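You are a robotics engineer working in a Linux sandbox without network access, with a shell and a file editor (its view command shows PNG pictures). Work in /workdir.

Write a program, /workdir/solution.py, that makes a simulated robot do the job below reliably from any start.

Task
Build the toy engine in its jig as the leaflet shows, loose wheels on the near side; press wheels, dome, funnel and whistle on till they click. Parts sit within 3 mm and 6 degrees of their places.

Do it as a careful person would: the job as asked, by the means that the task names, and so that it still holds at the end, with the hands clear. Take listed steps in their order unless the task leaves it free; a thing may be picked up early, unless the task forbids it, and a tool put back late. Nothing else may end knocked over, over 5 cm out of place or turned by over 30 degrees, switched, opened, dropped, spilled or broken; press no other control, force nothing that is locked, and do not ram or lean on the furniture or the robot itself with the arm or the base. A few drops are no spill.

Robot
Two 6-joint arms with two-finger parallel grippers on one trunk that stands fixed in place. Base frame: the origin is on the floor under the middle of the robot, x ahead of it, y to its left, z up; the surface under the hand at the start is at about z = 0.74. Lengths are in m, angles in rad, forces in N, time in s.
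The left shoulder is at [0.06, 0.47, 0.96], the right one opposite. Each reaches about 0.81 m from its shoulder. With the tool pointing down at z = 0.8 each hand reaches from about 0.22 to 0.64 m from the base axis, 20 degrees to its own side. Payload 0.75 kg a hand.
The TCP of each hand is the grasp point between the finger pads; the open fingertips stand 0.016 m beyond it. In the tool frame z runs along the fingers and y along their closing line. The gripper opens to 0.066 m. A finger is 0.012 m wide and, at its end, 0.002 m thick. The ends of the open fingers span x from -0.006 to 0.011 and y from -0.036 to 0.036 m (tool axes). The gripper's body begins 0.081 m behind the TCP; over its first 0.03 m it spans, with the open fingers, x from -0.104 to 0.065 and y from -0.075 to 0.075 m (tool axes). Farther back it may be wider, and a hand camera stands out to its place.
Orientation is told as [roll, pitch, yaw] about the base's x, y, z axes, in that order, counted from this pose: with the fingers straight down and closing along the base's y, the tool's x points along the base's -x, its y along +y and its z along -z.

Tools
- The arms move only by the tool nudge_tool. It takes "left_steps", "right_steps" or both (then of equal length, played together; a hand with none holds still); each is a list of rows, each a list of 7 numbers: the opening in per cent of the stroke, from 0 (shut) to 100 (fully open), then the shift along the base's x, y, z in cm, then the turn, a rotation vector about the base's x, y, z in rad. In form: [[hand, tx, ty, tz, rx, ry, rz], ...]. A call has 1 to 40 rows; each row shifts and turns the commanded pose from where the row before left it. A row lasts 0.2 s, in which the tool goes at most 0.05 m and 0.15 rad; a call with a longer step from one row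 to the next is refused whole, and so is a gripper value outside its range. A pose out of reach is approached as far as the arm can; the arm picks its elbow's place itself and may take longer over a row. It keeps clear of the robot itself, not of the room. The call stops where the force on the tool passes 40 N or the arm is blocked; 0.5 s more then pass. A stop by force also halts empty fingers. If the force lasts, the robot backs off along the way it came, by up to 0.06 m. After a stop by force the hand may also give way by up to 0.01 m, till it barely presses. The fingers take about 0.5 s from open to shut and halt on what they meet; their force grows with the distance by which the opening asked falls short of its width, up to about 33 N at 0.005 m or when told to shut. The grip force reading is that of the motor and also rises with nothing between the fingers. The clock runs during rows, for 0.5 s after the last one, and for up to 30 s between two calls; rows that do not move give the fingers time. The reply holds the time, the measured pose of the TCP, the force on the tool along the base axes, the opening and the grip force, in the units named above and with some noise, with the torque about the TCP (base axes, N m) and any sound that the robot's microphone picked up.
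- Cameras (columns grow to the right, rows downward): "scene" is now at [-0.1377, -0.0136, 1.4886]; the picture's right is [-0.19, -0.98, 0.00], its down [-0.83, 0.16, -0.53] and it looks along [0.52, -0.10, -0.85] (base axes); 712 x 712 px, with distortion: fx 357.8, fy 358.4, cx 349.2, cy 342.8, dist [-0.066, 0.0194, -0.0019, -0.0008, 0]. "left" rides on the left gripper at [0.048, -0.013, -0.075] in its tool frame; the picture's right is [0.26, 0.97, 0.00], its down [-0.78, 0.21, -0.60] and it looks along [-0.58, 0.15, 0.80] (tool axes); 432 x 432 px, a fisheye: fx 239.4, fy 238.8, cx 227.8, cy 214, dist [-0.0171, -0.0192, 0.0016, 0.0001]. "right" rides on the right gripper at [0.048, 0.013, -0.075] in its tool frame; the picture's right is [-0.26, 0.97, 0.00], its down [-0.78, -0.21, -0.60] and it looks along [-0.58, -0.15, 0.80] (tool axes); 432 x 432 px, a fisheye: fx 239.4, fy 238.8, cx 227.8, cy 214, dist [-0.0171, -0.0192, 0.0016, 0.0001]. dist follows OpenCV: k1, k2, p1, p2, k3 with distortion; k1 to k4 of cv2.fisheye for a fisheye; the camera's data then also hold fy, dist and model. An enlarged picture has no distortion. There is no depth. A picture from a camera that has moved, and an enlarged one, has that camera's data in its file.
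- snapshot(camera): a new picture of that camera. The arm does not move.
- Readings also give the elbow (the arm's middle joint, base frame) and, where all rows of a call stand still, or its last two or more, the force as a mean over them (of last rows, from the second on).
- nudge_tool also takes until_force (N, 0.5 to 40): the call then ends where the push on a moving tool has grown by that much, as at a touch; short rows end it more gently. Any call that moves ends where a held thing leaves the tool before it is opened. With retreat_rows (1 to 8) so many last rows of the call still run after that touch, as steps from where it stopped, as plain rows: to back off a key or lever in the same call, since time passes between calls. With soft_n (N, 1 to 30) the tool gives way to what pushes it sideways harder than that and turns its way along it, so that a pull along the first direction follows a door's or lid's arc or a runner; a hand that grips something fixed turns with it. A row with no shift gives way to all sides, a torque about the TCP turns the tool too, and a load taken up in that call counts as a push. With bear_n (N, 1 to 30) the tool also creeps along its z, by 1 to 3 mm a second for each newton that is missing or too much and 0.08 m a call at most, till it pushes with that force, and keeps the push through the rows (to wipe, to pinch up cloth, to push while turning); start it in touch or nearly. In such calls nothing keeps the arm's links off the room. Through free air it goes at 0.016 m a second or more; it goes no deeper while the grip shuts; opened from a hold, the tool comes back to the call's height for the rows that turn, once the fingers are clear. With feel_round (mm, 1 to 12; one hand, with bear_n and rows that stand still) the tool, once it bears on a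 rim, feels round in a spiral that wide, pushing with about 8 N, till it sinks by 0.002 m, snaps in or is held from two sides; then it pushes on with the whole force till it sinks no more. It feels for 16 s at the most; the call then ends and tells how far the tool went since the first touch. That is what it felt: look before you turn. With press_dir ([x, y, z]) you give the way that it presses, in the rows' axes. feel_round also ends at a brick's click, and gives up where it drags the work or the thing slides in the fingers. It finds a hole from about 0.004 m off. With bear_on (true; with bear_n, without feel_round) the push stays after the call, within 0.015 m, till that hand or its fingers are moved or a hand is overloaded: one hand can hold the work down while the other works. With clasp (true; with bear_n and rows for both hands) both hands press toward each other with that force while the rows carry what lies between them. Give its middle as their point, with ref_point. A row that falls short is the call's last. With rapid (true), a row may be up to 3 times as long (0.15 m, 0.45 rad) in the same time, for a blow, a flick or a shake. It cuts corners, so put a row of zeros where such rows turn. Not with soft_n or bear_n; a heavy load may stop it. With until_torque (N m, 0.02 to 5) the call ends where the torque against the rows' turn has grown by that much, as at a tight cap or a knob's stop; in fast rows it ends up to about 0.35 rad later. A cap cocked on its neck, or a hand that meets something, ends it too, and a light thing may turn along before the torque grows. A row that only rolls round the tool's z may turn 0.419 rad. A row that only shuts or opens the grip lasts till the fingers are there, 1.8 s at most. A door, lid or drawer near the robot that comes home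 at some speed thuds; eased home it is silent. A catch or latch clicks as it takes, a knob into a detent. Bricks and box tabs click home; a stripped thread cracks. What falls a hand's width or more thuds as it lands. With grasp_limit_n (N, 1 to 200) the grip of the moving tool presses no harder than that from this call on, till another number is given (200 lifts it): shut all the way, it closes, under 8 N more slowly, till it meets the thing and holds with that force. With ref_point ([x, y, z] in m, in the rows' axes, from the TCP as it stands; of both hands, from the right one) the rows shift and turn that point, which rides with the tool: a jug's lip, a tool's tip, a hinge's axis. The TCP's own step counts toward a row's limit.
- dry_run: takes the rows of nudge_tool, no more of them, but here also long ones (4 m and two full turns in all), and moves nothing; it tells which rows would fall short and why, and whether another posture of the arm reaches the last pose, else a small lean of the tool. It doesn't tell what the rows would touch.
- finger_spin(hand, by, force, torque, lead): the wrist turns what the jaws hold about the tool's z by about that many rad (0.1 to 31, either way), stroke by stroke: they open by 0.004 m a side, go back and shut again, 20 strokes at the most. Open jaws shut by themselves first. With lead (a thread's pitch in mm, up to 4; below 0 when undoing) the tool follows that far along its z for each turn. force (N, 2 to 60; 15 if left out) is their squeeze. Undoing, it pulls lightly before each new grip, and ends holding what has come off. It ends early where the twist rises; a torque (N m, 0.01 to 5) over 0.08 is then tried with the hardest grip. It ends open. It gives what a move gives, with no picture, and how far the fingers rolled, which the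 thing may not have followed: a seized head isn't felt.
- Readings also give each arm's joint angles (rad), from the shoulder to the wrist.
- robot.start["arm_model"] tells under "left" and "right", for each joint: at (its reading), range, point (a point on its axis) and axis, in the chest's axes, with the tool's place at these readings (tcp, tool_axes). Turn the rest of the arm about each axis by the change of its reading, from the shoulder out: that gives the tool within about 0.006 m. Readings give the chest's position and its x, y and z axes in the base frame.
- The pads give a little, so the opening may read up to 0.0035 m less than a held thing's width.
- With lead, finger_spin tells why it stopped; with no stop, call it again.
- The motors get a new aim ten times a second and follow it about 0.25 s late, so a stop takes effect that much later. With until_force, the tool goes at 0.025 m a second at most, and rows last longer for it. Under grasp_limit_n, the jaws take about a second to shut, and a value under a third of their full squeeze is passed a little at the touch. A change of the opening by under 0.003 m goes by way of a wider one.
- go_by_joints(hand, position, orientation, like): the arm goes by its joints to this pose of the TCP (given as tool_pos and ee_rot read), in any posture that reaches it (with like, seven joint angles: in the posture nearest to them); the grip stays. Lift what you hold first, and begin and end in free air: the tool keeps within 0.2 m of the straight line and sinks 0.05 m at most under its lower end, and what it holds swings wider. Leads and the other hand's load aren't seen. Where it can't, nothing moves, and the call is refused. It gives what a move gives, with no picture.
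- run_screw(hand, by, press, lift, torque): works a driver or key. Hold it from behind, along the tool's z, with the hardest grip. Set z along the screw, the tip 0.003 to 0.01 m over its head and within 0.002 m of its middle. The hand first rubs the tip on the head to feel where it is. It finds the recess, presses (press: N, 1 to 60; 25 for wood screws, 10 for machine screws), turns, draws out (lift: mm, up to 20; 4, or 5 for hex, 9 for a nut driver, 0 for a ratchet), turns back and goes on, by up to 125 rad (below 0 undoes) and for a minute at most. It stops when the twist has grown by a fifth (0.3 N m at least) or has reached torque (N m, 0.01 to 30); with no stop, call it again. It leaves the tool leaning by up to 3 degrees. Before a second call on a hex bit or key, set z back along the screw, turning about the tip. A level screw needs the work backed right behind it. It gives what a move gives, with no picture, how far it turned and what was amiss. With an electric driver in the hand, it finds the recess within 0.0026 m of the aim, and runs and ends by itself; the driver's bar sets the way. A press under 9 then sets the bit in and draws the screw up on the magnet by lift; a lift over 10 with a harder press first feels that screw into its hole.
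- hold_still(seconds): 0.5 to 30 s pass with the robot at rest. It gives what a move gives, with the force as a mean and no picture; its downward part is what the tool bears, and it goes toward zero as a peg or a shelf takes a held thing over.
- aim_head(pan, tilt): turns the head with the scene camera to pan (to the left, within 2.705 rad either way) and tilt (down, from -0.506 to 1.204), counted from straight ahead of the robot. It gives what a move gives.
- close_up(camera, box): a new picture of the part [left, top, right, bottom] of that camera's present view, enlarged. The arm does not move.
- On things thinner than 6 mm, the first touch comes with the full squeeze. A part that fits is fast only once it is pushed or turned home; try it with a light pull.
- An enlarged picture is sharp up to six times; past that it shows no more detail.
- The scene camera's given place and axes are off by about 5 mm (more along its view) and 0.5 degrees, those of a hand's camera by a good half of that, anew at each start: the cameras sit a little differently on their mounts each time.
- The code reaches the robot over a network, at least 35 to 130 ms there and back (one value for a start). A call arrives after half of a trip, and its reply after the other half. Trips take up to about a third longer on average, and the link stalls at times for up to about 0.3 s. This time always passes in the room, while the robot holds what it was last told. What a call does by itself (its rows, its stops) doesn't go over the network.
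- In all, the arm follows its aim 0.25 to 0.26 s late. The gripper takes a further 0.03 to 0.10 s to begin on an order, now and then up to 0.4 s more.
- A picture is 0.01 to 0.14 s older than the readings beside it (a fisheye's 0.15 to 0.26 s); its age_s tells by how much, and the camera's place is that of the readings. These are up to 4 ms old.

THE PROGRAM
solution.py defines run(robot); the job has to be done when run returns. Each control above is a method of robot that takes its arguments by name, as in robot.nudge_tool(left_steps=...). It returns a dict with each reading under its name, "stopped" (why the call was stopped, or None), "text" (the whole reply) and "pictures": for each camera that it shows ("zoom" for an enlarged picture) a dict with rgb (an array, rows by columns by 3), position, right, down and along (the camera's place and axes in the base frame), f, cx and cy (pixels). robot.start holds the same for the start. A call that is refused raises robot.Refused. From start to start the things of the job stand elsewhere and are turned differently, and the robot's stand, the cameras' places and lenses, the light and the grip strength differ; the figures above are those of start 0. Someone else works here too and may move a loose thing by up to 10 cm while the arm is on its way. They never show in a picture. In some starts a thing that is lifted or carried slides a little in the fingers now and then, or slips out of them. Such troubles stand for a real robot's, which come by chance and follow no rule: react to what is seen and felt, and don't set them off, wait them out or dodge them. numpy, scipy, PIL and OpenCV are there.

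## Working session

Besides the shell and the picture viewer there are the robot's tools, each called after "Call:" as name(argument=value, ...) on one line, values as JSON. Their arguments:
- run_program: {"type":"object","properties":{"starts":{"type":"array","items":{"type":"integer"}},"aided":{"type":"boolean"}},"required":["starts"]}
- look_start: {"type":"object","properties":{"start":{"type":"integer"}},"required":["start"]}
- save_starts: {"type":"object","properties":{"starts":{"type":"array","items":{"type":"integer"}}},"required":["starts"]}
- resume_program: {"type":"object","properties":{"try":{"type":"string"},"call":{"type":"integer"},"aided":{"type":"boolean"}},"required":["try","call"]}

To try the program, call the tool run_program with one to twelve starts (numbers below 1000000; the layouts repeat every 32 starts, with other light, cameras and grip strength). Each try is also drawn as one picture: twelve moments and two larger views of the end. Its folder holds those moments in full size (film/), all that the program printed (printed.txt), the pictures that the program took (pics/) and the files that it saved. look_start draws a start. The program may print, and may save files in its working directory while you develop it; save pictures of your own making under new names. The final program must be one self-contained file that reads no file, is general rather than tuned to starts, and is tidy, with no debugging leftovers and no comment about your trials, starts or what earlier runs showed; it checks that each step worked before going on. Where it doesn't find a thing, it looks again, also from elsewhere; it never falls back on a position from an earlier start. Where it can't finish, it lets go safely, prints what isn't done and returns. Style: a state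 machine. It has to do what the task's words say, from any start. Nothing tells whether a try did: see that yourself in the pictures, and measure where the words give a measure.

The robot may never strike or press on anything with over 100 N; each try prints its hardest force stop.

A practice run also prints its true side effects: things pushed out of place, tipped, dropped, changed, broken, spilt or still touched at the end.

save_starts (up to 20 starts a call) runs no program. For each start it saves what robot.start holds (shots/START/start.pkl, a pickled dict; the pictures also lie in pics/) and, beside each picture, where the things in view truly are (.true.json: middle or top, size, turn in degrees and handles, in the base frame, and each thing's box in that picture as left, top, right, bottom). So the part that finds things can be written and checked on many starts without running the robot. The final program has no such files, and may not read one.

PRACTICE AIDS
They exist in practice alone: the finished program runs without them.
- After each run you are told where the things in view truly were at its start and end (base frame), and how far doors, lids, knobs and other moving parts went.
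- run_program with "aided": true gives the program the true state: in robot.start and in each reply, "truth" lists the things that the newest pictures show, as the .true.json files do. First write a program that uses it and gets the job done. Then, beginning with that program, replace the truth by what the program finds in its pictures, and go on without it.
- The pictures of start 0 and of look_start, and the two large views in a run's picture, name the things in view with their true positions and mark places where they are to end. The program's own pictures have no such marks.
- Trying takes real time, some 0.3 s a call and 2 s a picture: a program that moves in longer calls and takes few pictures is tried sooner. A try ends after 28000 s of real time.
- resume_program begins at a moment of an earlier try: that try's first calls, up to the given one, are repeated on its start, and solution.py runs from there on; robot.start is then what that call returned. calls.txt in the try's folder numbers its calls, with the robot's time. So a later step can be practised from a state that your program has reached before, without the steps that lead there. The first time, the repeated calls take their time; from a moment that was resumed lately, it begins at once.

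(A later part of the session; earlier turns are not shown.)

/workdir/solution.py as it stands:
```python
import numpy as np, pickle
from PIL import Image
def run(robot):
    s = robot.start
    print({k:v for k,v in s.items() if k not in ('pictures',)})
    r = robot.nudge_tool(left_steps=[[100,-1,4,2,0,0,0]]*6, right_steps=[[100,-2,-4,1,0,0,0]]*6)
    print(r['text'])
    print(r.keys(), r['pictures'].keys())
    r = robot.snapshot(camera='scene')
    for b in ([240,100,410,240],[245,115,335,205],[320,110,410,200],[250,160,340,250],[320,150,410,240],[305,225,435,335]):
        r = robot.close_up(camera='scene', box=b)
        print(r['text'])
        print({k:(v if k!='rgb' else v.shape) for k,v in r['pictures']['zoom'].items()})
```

View /workdir/tmp/m.png

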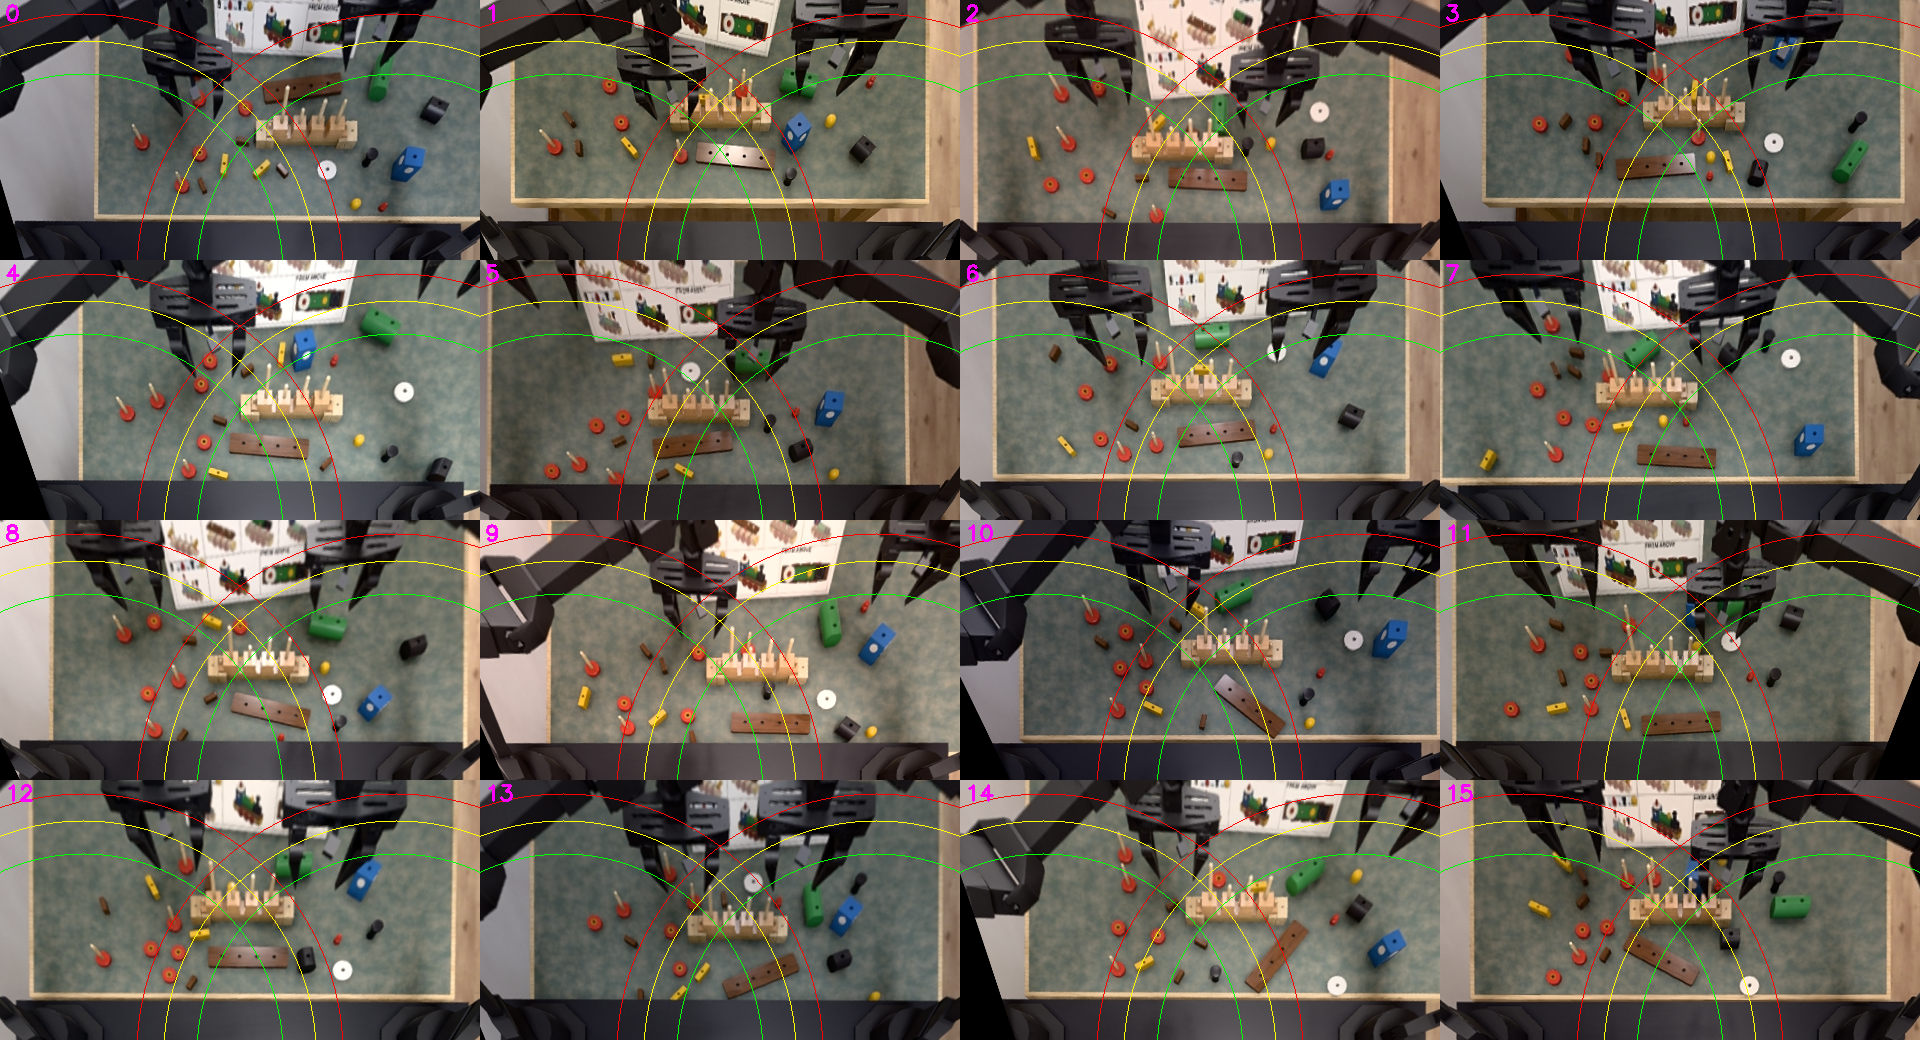

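```bash
cd /workdir && mkdir -p dev && cat > dev/base0.py <<'EOF'
import numpy as np, pickle, time, os
from scipy.spatial.transform import Rotation as Rot
R0=np.diag([-1.,1.,-1.])
def Rrpy(rpy): return Rot.from_euler('xyz',rpy).as_matrix()@R0
def Rv(v): return Rot.from_rotvec(v).as_matrix()
def Rz(a): return Rv([0,0,a])
class B:
    def __init__(s,robot):
        s.r=robot; s.last=robot.start; s.log=[]; s.grip={'left':100,'right':100}
        s.cmd={h:s.pose(h) for h in ('left','right')}
    def pose(s,h):
        return np.array(s.last[h+'_tool_pos']),Rrpy(s.last[h+'_ee_rot'])
    def rec(s,r,tag=''):
        if 'left_tool_pos' in r: s.last=r
        s.log.append(dict(tag=tag,t=time.time(),cmd={h:(p.copy(),R.copy()) for h,(p,R) in s.cmd.items()},r={k:v for k,v in r.items() if k not in('pictures',)}))
        return r
    def rows(s,h,p,R,step=0.04,rstep=0.12,n=1):
        p0,Ra=s.cmd[h]; d=np.array(p)-p0; w=Rot.from_matrix(R@Ra.T).as_rotvec()
        n=max(n,int(np.ceil(max(np.linalg.norm(d)/step,np.linalg.norm(w)/rstep))))
        return [[s.grip[h],*(d/n*100),*(w/n)] for _ in range(n)]
    def send(s,h,rows,tag='',**kw):
        rows=[[float(v) for v in q] for q in rows]
        for i in range(0,len(rows),40):
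            part=rows[i:i+40]
            r=s.r.nudge_tool(**{h+'_steps':part},**kw)
            p,R=s.cmd[h]
            for q in part: p=p+np.array(q[1:4])/100; R=Rv(q[4:7])@R
            s.cmd[h]=(p,R); s.rec(r,tag)
            if r['stopped']: print('STOPPED',tag,r['stopped']); break
        return r
    def go(s,h,p,R=None,tag='',step=0.04,rstep=0.12,n=1,still=0,**kw):
        if R is None: R=s.cmd[h][1]
        return s.send(h,s.rows(h,p,R,step,rstep,n)+[[s.grip[h],0,0,0,0,0,0]]*still,tag,**kw)
    def hand(s,h,g,n=3,**kw):
        s.grip[h]=g; return s.send(h,[[g,0,0,0,0,0,0]]*n,'grip',**kw)
    def err(s,h):
        p,R=s.pose(h); return (p-s.cmd[h][0])*1000,np.degrees(Rot.from_matrix(R@s.cmd[h][1].T).as_rotvec())
    def show(s,h,tag=''):
        e,w=s.err(h); l=s.last
        print(tag,h,'t',l['clock'],'p',l[h+'_tool_pos'],'e',np.round(e,1),np.round(w,2),'F',l[h+'_force'],'gap',l[h+'_finger_gap'],l[h+'_gripper_force'])
    def snap(s,c): return s.rec(s.r.snapshot(camera=c),'snap')['pictures'][c]
    def zoom(s,c,box): return s.rec(s.r.close_up(camera=c,box=[int(v) for v in box]),'zoom')['pictures']['zoom']
    def save(s): pickle.dump(s.log,open('log.pkl','wb'))
def proj(p,P):
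    d=np.asarray(P)-np.array(p['position']); x=d@p['right']; y=d@p['down']; z=d@p['along']
    if p.get('model')=='fisheye':
        r=np.hypot(x,y); th=np.arctan2(r,z); k=p['dist']; t=th*(1+k[0]*th**2+k[1]*th**4+k[2]*th**6+k[3]*th**8)/np.maximum(r,1e-9)
        return np.stack([p['f']*x*t+p['cx'],p['fy']*y*t+p['cy']],-1)
    a,b=x/z,y/z
    if 'dist' not in p: return np.stack([p['f']*a+p['cx'],p.get('fy',p['f'])*b+p['cy']],-1)
    k1,k2,p1,p2,k3=p['dist']; r2=a*a+b*b; s=1+k1*r2+k2*r2*r2
    return np.stack([p['f']*(a*s+2*p1*a*b+p2*(r2+2*a*a))+p['cx'],p['fy']*(b*s+p1*(r2+2*b*b)+2*p2*a*b)+p['cy']],-1)
def boxat(p,P,half):
    u,v=proj(p,P); n=p['rgb'].shape[0]
    u=np.clip(u,half,n-half); v=np.clip(v,half,n-half)
    return [u-half,v-half,u+half,v+half]
EOF
cat > dev/e1.py <<'EOF'
def run(robot):
    b=B(robot); t0=time.time()
    print(os.getcwd(), os.listdir('.'), os.cpu_count())
    b.go('left',[0.3,0.35,1.05],R0); b.show('left')
    J=np.array([0.49,-0.2,0.78])
    for yaw,off in ((0,[0.0,0,0]),(1.57,[0,-0.03,0]),(2.8,[0.0,0,0]),(0,[-0.04,0,0]),(-1.57,[0,0.0,0])):
        b.go('right',np.array([0.49,-0.2,0.95])+off,Rz(yaw)@R0,still=2); b.show('right',yaw)
        p=b.snap('right'); print(time.time()-t0)
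        z=b.zoom('right',boxat(p,J,130)); print(b.log[-1]['r']['text'],{k:v for k,v in z.items() if k!='rgb'},z['rgb'].shape)
        z=b.zoom('right',boxat(p,J,45)); print(time.time()-t0)
        z=b.zoom('scene',boxat(robot.start['pictures']['scene'],[0.49,-0.2,1.0],90))
    b.save()
EOF
cat dev/base0.py dev/e1.py > solution.py
```

```text
(no output)
```

Call:
run_program(starts=[0], aided=true)

```text
start 0: the program ran to its end; ended at 24 s after 26 calls; force stops 0; side effects: none; picture: runs/004_start0/film.png
truly, at the start (base frame, m): wheeled axle middle [0.33, 0.175, 0.773], turned 126.0 degrees; walnut keeper middle [0.328, 0.112, 0.749], turned 113.0 degrees; wheeled axle middle [0.679, 0.133, 0.773], turned 136.0 degrees; walnut keeper middle [0.465, -0.011, 0.749], turned -7.0 degrees; wheeled axle middle [0.462, 0.298, 0.773], turned -92.0 degrees; walnut keeper middle [0.376, -0.132, 0.749], turned 131.0 degrees; yellow buffer beam middle [0.377, -0.068, 0.75], turned 43.0 degrees; yellow buffer beam middle [0.39, 0.045, 0.75], turned 83.0 degrees; walnut footplate middle [0.632, -0.193, 0.745], turned -82.0 degrees; green boiler middle [0.649, -0.425, 0.762], turned 168.0 degrees; black smokebox middle [0.55, -0.584, 0.762], turned 65.0 degrees; blue cab middle [0.379, -0.497, 0.773], turned 81.0 degrees; white cab roof middle [0.382, -0.269, 0.745], turned 114.0 degrees; loose red wheel middle [0.569, -0.018, 0.746], turned 91.0 degrees; loose red wheel middle [0.428, 0.121, 0.746], turned 128.0 degrees; loose red wheel middle [0.596, 0.125, 0.746], turned -84.0 degrees
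truly, at the end (base frame, m): wheeled axle middle [0.33, 0.175, 0.773], turned 126.0 degrees; walnut keeper middle [0.328, 0.112, 0.749], turned 113.0 degrees; wheeled axle middle [0.679, 0.133, 0.773], turned 136.0 degrees; walnut keeper middle [0.465, -0.011, 0.749], turned -7.0 degrees; wheeled axle middle [0.462, 0.298, 0.773], turned -92.0 degrees; walnut keeper middle [0.376, -0.132, 0.749], turned 131.0 degrees; yellow buffer beam middle [0.377, -0.068, 0.75], turned 43.0 degrees; yellow buffer beam middle [0.39, 0.045, 0.75], turned 83.0 degrees; walnut footplate middle [0.632, -0.193, 0.745], turned -82.0 degrees; green boiler middle [0.649, -0.425, 0.762], turned 168.0 degrees; black smokebox middle [0.55, -0.584, 0.762], turned 65.0 degrees; blue cab middle [0.379, -0.497, 0.773], turned 81.0 degrees; white cab roof middle [0.382, -0.269, 0.745], turned 114.0 degrees; loose red wheel middle [0.569, -0.018, 0.746], turned 91.0 degrees; loose red wheel middle [0.428, 0.121, 0.746], turned 128.0 degrees; loose red wheel middle [0.596, 0.125, 0.746], turned -84.0 degrees
/workdir/runs/004_start0 ['.link', 'solution.py', 'printed.txt', 'pics'] 2
 left t 2.3 p [0.304, 0.3469, 1.0537] e [ 4.  -3.1  3.7] [-0.52 -0.11 -0.  ] F [5.1, -2.5, 0.9] gap 0.0657 0.1
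0 right t 3.9 p [0.488, -0.2019, 0.9503] e [-2.  -1.9  0.3] [-0.29  0.29 -0.23] F [-7.2, -4.7, -0.4] gap 0.0659 0.1
3.1620752811431885
0.89 times; it has an f, cx and cy of its own {'position': array([ 0.4411, -0.1885,  1.0255]), 'right': array([ 0.2579,  0.9662, -0.0044]), 'down': array([ 0.7771, -0.2046,  0.5951]), 'along': array([ 0.5741, -0.1569, -0.8036]), 'f': 213.1, 'cx': 210.0, 'cy': 372.2, 'age_s': 0.201} (432, 432, 3)
5.575583457946777
1.57 right t 8.4 p [0.4887, -0.2284, 0.9397] e [ -1.3   1.6 -10.3] [-0.17  2.29  0.05] F [8.0, 4.2, 0.1] gap 0.0659 0.0
10.765466451644897
0.95 times; it has an f, cx and cy of its own {'position': array([ 0.4794, -0.2768,  1.0149]), 'right': array([-0.9664,  0.254 ,  0.038 ]), 'down': array([0.2274, 0.7775, 0.5864]), 'along': array([ 0.1194,  0.5753, -0.8092]), 'f': 226.9, 'cx': 215.3, 'cy': 356.7, 'age_s': 0.219} (432, 432, 3)
12.98326849937439
2.8 right t 12.2 p [0.4881, -0.2004, 0.9499] e [-1.9 -0.4 -0.1] [-0.64  2.12 -0.21] F [-7.6, -4.9, -2.3] gap 0.0659 0.0
16.845710515975952
0.89 times; it has an f, cx and cy of its own {'position': array([ 0.5323, -0.2278,  1.0232]), 'right': array([-0.5657, -0.824 ,  0.0305]), 'down': array([-0.6382,  0.461 ,  0.6166]), 'along': array([-0.5221,  0.3293, -0.7867]), 'f': 212.5, 'cx': 233.6, 'cy': 375.4, 'age_s': 0.221} (432, 432, 3)
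18.81887722015381
0 right t 18.7 p [0.4484, -0.2005, 0.9413] e [-1.6 -0.5 -8.7] [-0.52  0.8   0.4 ] F [8.2, 4.4, 0.8] gap 0.0659 0.0
25.01218271255493
1.00 times; it has an f, cx and cy of its own {'position': array([ 0.4016, -0.1878,  1.0165]), 'right': array([ 0.2474,  0.9688, -0.0113]), 'down': array([ 0.7863, -0.194 ,  0.5867]), 'along': array([ 0.5662, -0.154 , -0.8098]), 'f': 240.3, 'cx': 188.4, 'cy': 343.9, 'age_s': 0.219} (432, 432, 3)
26.646185874938965
-1.57 right t 23.1 p [0.4871, -0.1995, 0.9492] e [-2.9  0.5 -0.8] [-1.6   0.17  0.28] F [-7.2, -4.4, -1.9] gap 0.0659 0.1
30.931264638900757
0.89 times; it has an f, cx and cy of its own {'position': array([ 0.5006, -0.1494,  1.0224]), 'right': array([ 0.9683, -0.25  ,  0.0028]), 'down': array([-0.1983, -0.7606,  0.6183]), 'along': array([-0.1524, -0.5992, -0.7859]), 'f': 213.3, 'cx': 212.6, 'cy': 371.5, 'age_s': 0.21} (432, 432, 3)
32.26316261291504
```

```bash
cd /workdir && cat > dev/mont.py <<'EOF'
import sys,glob
from PIL import Image, ImageDraw
def mont(files,cols,size,out='/workdir/tmp/m.png'):
    rows=(len(files)+cols-1)//cols
    W=Image.new('RGB',(cols*size,rows*size))
    for i,f in enumerate(files):
        im=Image.open(f).convert('RGB'); s=size/max(im.size); im=im.resize((int(im.size[0]*s),int(im.size[1]*s)),Image.LANCZOS)
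        ImageDraw.Draw(im).text((3,3),f.split('/')[-1][:-4],fill=(255,0,255))
        W.paste(im,((i%cols)*size,(i//cols)*size))
    W.save(out)
if __name__=='__main__':
    cols,size,d=int(sys.argv[1]),int(sys.argv[2]),sys.argv[3]
    fs=[]
    for a in sys.argv[4:]:
        if a.isdigit(): fs+=sorted(glob.glob(f'{d}/pics/{int(a):03d}_*.png'))
        else: fs+=sorted(glob.glob(f'{d}/{a}'))
    mont(fs,cols,size)
EOF
ls runs/004_start0/pics | grep png | tr '\n' ' '; python3 dev/mont.py 4 432 runs/004_start0 4 9 14 24 5 10 15 25 6 11 16 26
```

```text
000_left.png 000_right.png 000_scene.png 003_right.png 004_zoom.png 005_zoom.png 006_zoom.png 009_right.png 010_zoom.png 011_zoom.png 012_zoom.png 014_right.png 015_zoom.png 016_zoom.png 017_zoom.png 020_right.png 021_zoom.png 022_zoom.png 023_zoom.png 025_right.png 026_zoom.png 027_zoom.png 028_zoom.png 
```

View /workdir/tmp/m.png

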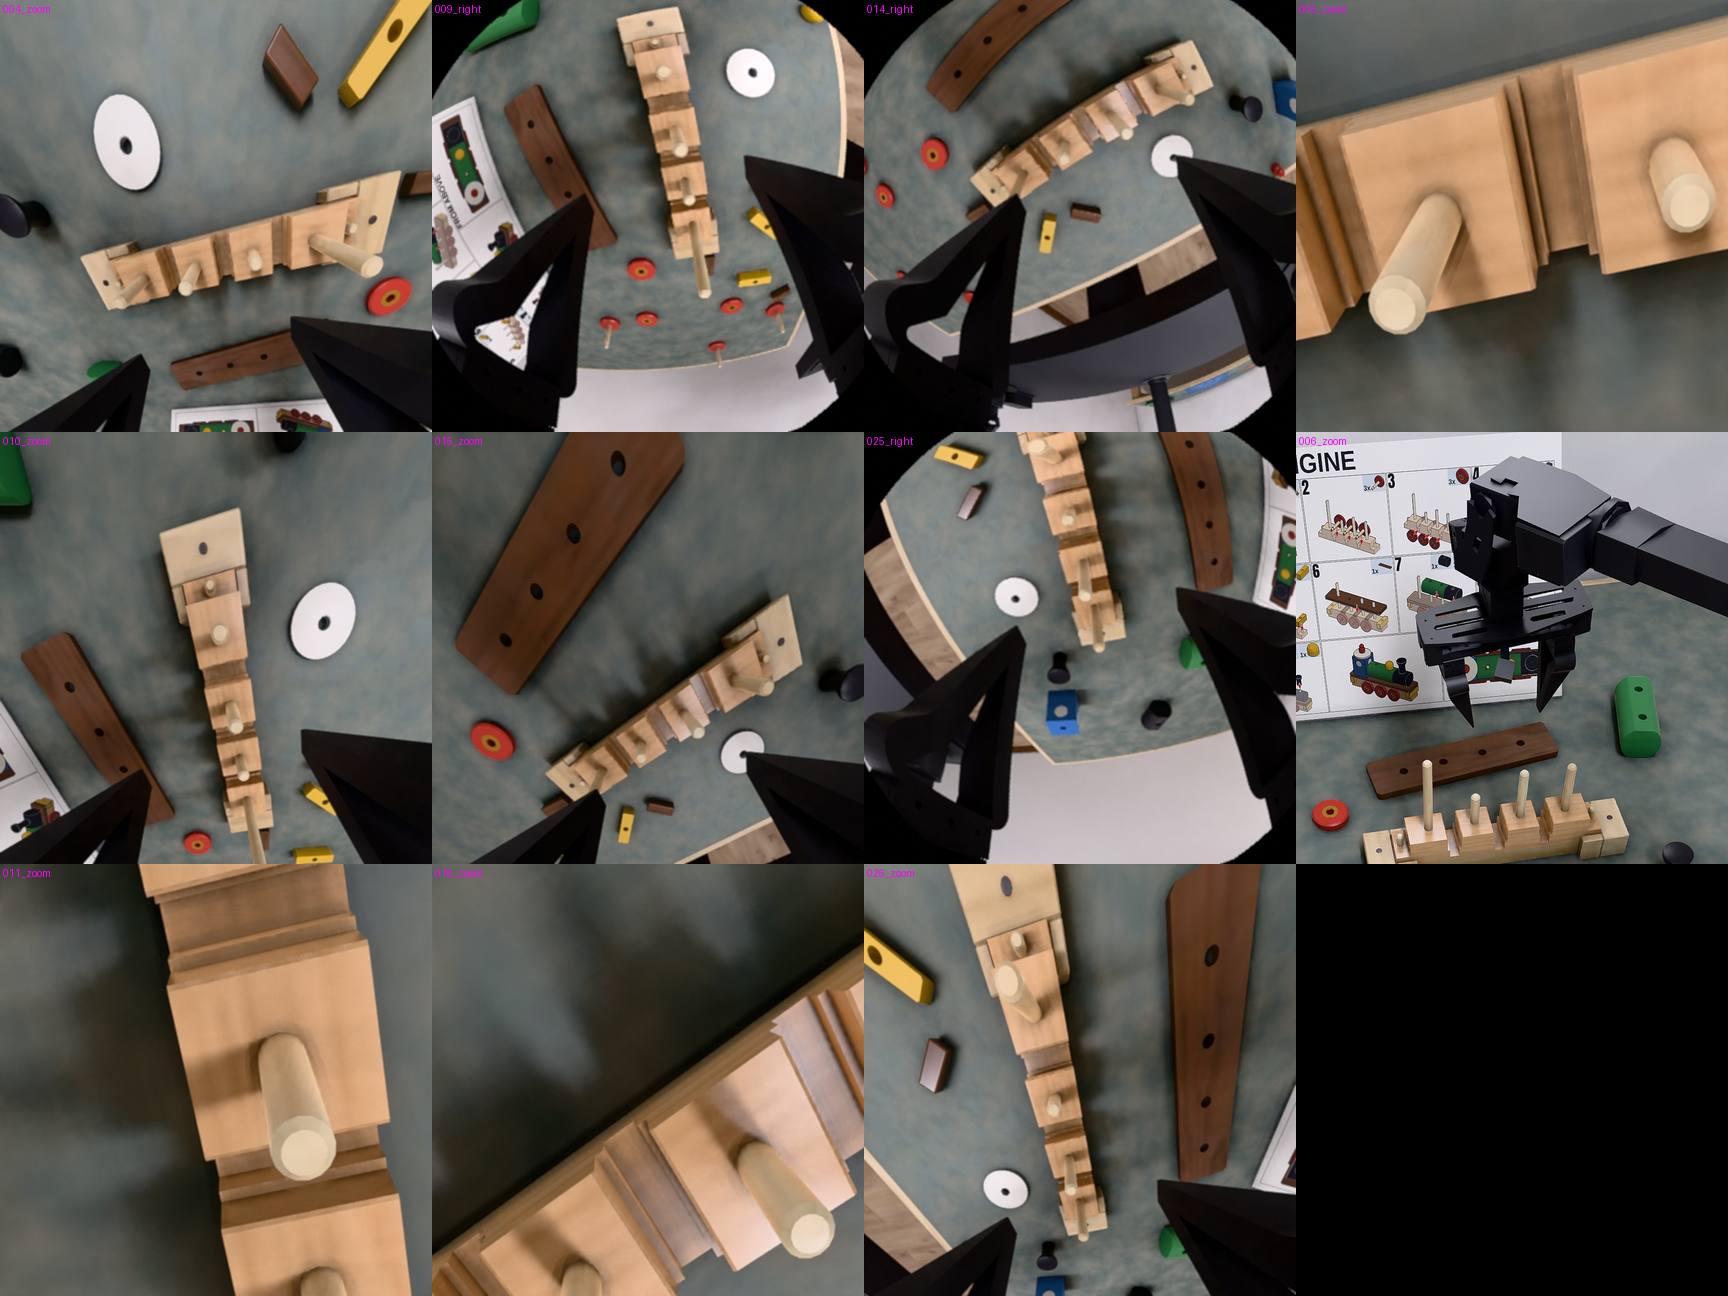

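```bash
cd /workdir && cat >> dev/base0.py <<'EOF'
def Ry(a): return Rv([0,a,0])
def Rx(a): return Rv([a,0,0])
SH={'left':np.array([0.06,0.47,0.96]),'right':np.array([0.06,-0.47,0.96])}
SG={'left':np.array([-1,1,1,-1,1,-1.]),'right':np.ones(6)}
L1=np.hypot(0.3,0.06); A1=np.arctan2(0.06,0.3); L2=0.3; L3=0.1997
def fk(h,q):
    q=np.asarray(q)*SG[h]; W=Rz(q[0]); F=W@Ry(q[1]+q[2]); R=F@Rz(q[3])@Ry(q[4])@Rz(q[5])
    return SH[h]+W@Ry(q[1]+A1)[:,2]*L1+F[:,2]*L2+R[:,2]*L3,R
def ik(h,p,R,flip=False):
    w=np.asarray(p)-R[:,2]*L3-SH[h]; q1=np.arctan2(w[1],w[0]); r=np.hypot(w[0],w[1]); d=np.linalg.norm(w)
    c=(d*d-L1*L1-L2*L2)/(2*L1*L2)
    if abs(c)>1: return None
    e=np.arccos(c); s=np.arctan2(r,w[2])-np.arctan2(L2*np.sin(e),L1+L2*c)
    M=(Rz(q1)@Ry(s+e)).T@R
    q5=np.arccos(np.clip(M[2,2],-1,1)); q4=np.arctan2(M[1,2],M[0,2]); q6=np.arctan2(M[2,1],-M[2,0])
    return np.array([q1,s-A1,e+A1,q4,q5,q6])*SG[h]
def q6(r,h): return np.array(r[h+'_joint angles'])[[0,1,3,4,5,6]]
EOF
cat > tmp/t.py <<'EOF'
exec(open('/workdir/dev/base0.py').read())
L=pickle.load(open('/workdir/runs/004_start0/log.pkl','rb'))
np.set_printoptions(precision=3,suppress=True,linewidth=150)
for e in L:
    r=e['r']
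    if 'left_tool_pos' not in r or e['tag']=='snap': continue
    for h in ('left','right'):
        q=q6(r,h); p,R=fk(h,q); pr,Rr=np.array(r[h+'_tool_pos']),Rrpy(r[h+'_ee_rot'])
        print(h,(p-pr)*1000,np.degrees(Rot.from_matrix(R@Rr.T).as_rotvec()), 'dq',(ik(h,pr,Rr)-ik(h,*e['cmd'][h]))*1000)
print(L[2]['tag'],L[2]['r']['text'][:900]); print(L[3]['r'].keys()); print(L[1]['r']['right_tool_pos'],L[1]['r']['right_ee_rot'])
EOF
python3 tmp/t.py
cat > dev/e2.py <<'EOF'
def run(robot):
    b=B(robot); np.set_printoptions(precision=2,suppress=True,linewidth=150)
    b.go('left',[0.3,0.45,1.1],R0); b.go('right',[0.3,-0.45,1.1],R0)
    s=robot.start['pictures']['scene']
    for P in ([.46,.30,.77],[.33,.15,.77],[.41,.08,.75],[.377,-.1,.75],[.33,-.41,.75],[.38,-.5,.77],[.42,-.37,.76],[.55,-.58,.76],[.65,-.425,.76],[.49,-.1,.79],[.49,-.2,.81],[.49,-.3,.79]):
        b.zoom('scene',boxat(s,P,30))
    r=robot.aim_head(pan=0,tilt=0.45); b.rec(r); s=b.snap('scene')
    H=Rx(np.pi/2)@R0
    P=np.array([0.28,0.0,1.30])
    b.go('right',[0.3,-0.3,1.2],R0)
    for g in (100,0):
      for roll in ((0,0.8,1.57,2.36) if g else (2.36,1.57,0,-1.2)):
        b.grip['right']=g
        b.go('right',P,H@Rz(roll),still=3); b.show('right',roll)
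        b.zoom('scene',boxat(s,P+[0,-0.08,0],110)); b.zoom('scene',boxat(s,P+[0,-0.03,0],55))
    b.snap('right')
    b.save()
EOF
cat dev/base0.py dev/e2.py > solution.py
```

```text
left [ 0.204 -0.365  0.189] [ 0.04   0.057 -0.098] dq [ -1.635  12.016 -23.151   7.172   5.333  -1.935]
right [0.455 0.34  0.15 ] [-0.004 -0.035  0.055] dq [ 0.867 -0.043  0.05  -2.747 -0.654  1.057]
left [ 0.16  -0.381  0.037] [ 0.013  0.146 -0.094] dq [ -2.964   9.331 -18.049   8.078   4.735  -5.304]
right [0.496 0.077 0.483] [-0.006 -0.037  0.012] dq [-0.467 -5.504  8.372 -1.56   4.031  3.692]
left [ 0.114 -0.41   0.181] [-0.101  0.031 -0.208] dq [ -2.465   9.195 -17.269   7.165   6.751  -2.755]
right [ 0.424 -0.191  0.024] [-0.046 -0.028 -0.072] dq [ -2.678  32.55  -19.179  16.907  23.088  -6.091]
left [ 0.2   -0.048  0.381] [-0.051  0.134 -0.095] dq [ -3.128   8.192 -15.694   7.166   6.184  -3.422]
right [-0.013  0.544 -0.847] [-0.041  0.052  0.051] dq [ -2.664  23.261 -38.965  10.129  52.958   0.205]
left [ 0.327 -0.113  0.352] [-0.051  0.077 -0.095] dq [ -3.461   7.308 -14.894   7.611   7.166  -3.766]
right [0.448 0.441 0.209] [ 0.112 -0.008  0.087] dq [ 0.86  12.444  9.58   0.476 -5.388 -6.301]
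left [ 0.727 -0.313  0.252] [-0.051  0.077 -0.095] dq [ -3.467   5.82  -13.885   7.611   7.645  -3.768]
right [ 0.483 -0.192 -0.267] [ 0.027  0.073 -0.05 ] dq [ 12.577   5.71   -6.788 -22.091  18.683   9.845]
snap taken
dict_keys(['stopped', 'text', '0.89 times; it has an f, cx and cy of its own', 'truth'])
[0.488, -0.2019, 0.9503] [-0.005, 0.005, -0.004]
```

Call:
run_program(starts=[0])

```text
start 0: the program ran to its end; ended at 37 s after 42 calls; force stops 0; side effects: none; picture: runs/005_start0/film.png
truly, at the start (base frame, m): wheeled axle middle [0.33, 0.175, 0.773], turned 126.0 degrees; walnut keeper middle [0.328, 0.112, 0.749], turned 113.0 degrees; wheeled axle middle [0.679, 0.133, 0.773], turned 136.0 degrees; walnut keeper middle [0.465, -0.011, 0.749], turned -7.0 degrees; wheeled axle middle [0.462, 0.298, 0.773], turned -92.0 degrees; walnut keeper middle [0.376, -0.132, 0.749], turned 131.0 degrees; yellow buffer beam middle [0.377, -0.068, 0.75], turned 43.0 degrees; yellow buffer beam middle [0.39, 0.045, 0.75], turned 83.0 degrees; walnut footplate middle [0.632, -0.193, 0.745], turned -82.0 degrees; green boiler middle [0.649, -0.425, 0.762], turned 168.0 degrees; black smokebox middle [0.55, -0.584, 0.762], turned 65.0 degrees; blue cab middle [0.379, -0.497, 0.773], turned 81.0 degrees; white cab roof middle [0.382, -0.269, 0.745], turned 114.0 degrees; loose red wheel middle [0.569, -0.018, 0.746], turned 91.0 degrees; loose red wheel middle [0.428, 0.121, 0.746], turned 128.0 degrees; loose red wheel middle [0.596, 0.125, 0.746], turned -84.0 degrees
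truly, at the end (base frame, m): wheeled axle middle [0.33, 0.175, 0.773], turned 126.0 degrees; walnut keeper middle [0.328, 0.112, 0.749], turned 113.0 degrees; wheeled axle middle [0.679, 0.133, 0.773], turned 136.0 degrees; walnut keeper middle [0.465, -0.011, 0.749], turned -7.0 degrees; wheeled axle middle [0.462, 0.298, 0.773], turned -92.0 degrees; walnut keeper middle [0.376, -0.132, 0.749], turned 131.0 degrees; yellow buffer beam middle [0.377, -0.068, 0.75], turned 43.0 degrees; yellow buffer beam middle [0.39, 0.045, 0.75], turned 83.0 degrees; walnut footplate middle [0.632, -0.193, 0.745], turned -82.0 degrees; green boiler middle [0.649, -0.425, 0.762], turned 168.0 degrees; black smokebox middle [0.55, -0.584, 0.762], turned 65.0 degrees; blue cab middle [0.379, -0.497, 0.773], turned 81.0 degrees; white cab roof middle [0.382, -0.269, 0.745], turned 114.0 degrees; loose red wheel middle [0.569, -0.018, 0.746], turned 91.0 degrees; loose red wheel middle [0.428, 0.121, 0.746], turned 128.0 degrees; loose red wheel middle [0.596, 0.125, 0.746], turned -84.0 degrees
0 right t 14.3 p [0.28, 0.0022, 1.3027] e [0.  2.2 2.7] [-0.1   0.   -1.03] F [0.5, 0.2, 2.3] gap 0.0659 0.0
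0.8 right t 17.3 p [0.2812, 0.0026, 1.2975] e [ 1.2  2.6 -2.5] [-1.18  0.37 -0.95] F [-3.3, -3.0, -2.4] gap 0.0659 0.1
1.57 right t 20.3 p [0.2813, 0.0014, 1.2968] e [ 1.3  1.4 -3.2] [-2.09  0.35 -0.47] F [-4.2, -3.3, -3.2] gap 0.0659 0.1
2.36 right t 23.3 p [0.2821, 0.0026, 1.2964] e [ 2.1  2.6 -3.6] [-2.28  0.15  0.48] F [-3.0, -4.3, -2.5] gap 0.0659 0.0
2.36 right t 25.4 p [0.2822, 0.0027, 1.2968] e [ 2.2  2.7 -3.2] [-2.2   0.33  0.56] F [-3.1, -3.5, -3.1] gap 0.0 25.5
1.57 right t 28.5 p [0.284, 0.0042, 1.2966] e [ 4.   4.2 -3.4] [-2.16  0.57 -0.53] F [2.6, 2.2, 2.7] gap 0.0 25.7
0 right t 32.9 p [0.285, 0.0057, 1.2928] e [ 5.   5.7 -7.2] [-0.67  1.04 -1.03] F [4.3, 4.8, 3.7] gap 0.0 25.5
-1.2 right t 36.5 p [0.2832, 0.0039, 1.2958] e [ 3.2  3.9 -4.2] [0.26 0.63 0.13] F [0.7, 0.7, 0.8] gap 0.0 25.2
```

```bash
cd /workdir && ls runs/005_start0/pics | grep png | tr '\n' ' '; python3 dev/mont.py 4 480 runs/005_start0 3 4 5 6 7 8 9 10 11 12 13 14; cp tmp/m.png tmp/m1.png; python3 dev/mont.py 4 480 runs/005_start0 19 22 25 28 20 23 26 29 32 35 38 41
```

```text
000_left.png 000_right.png 000_scene.png 003_zoom.png 004_zoom.png 005_zoom.png 007_zoom.png 008_zoom.png 009_zoom.png 010_zoom.png 011_zoom.png 012_zoom.png 013_zoom.png 014_zoom.png 015_zoom.png 017_scene.png 021_zoom.png 022_zoom.png 024_zoom.png 025_zoom.png 028_zoom.png 029_zoom.png 031_zoom.png 032_zoom.png 035_zoom.png 036_zoom.png 038_zoom.png 039_zoom.png 042_zoom.png 043_zoom.png 045_zoom.png 046_zoom.png 047_right.png 
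```

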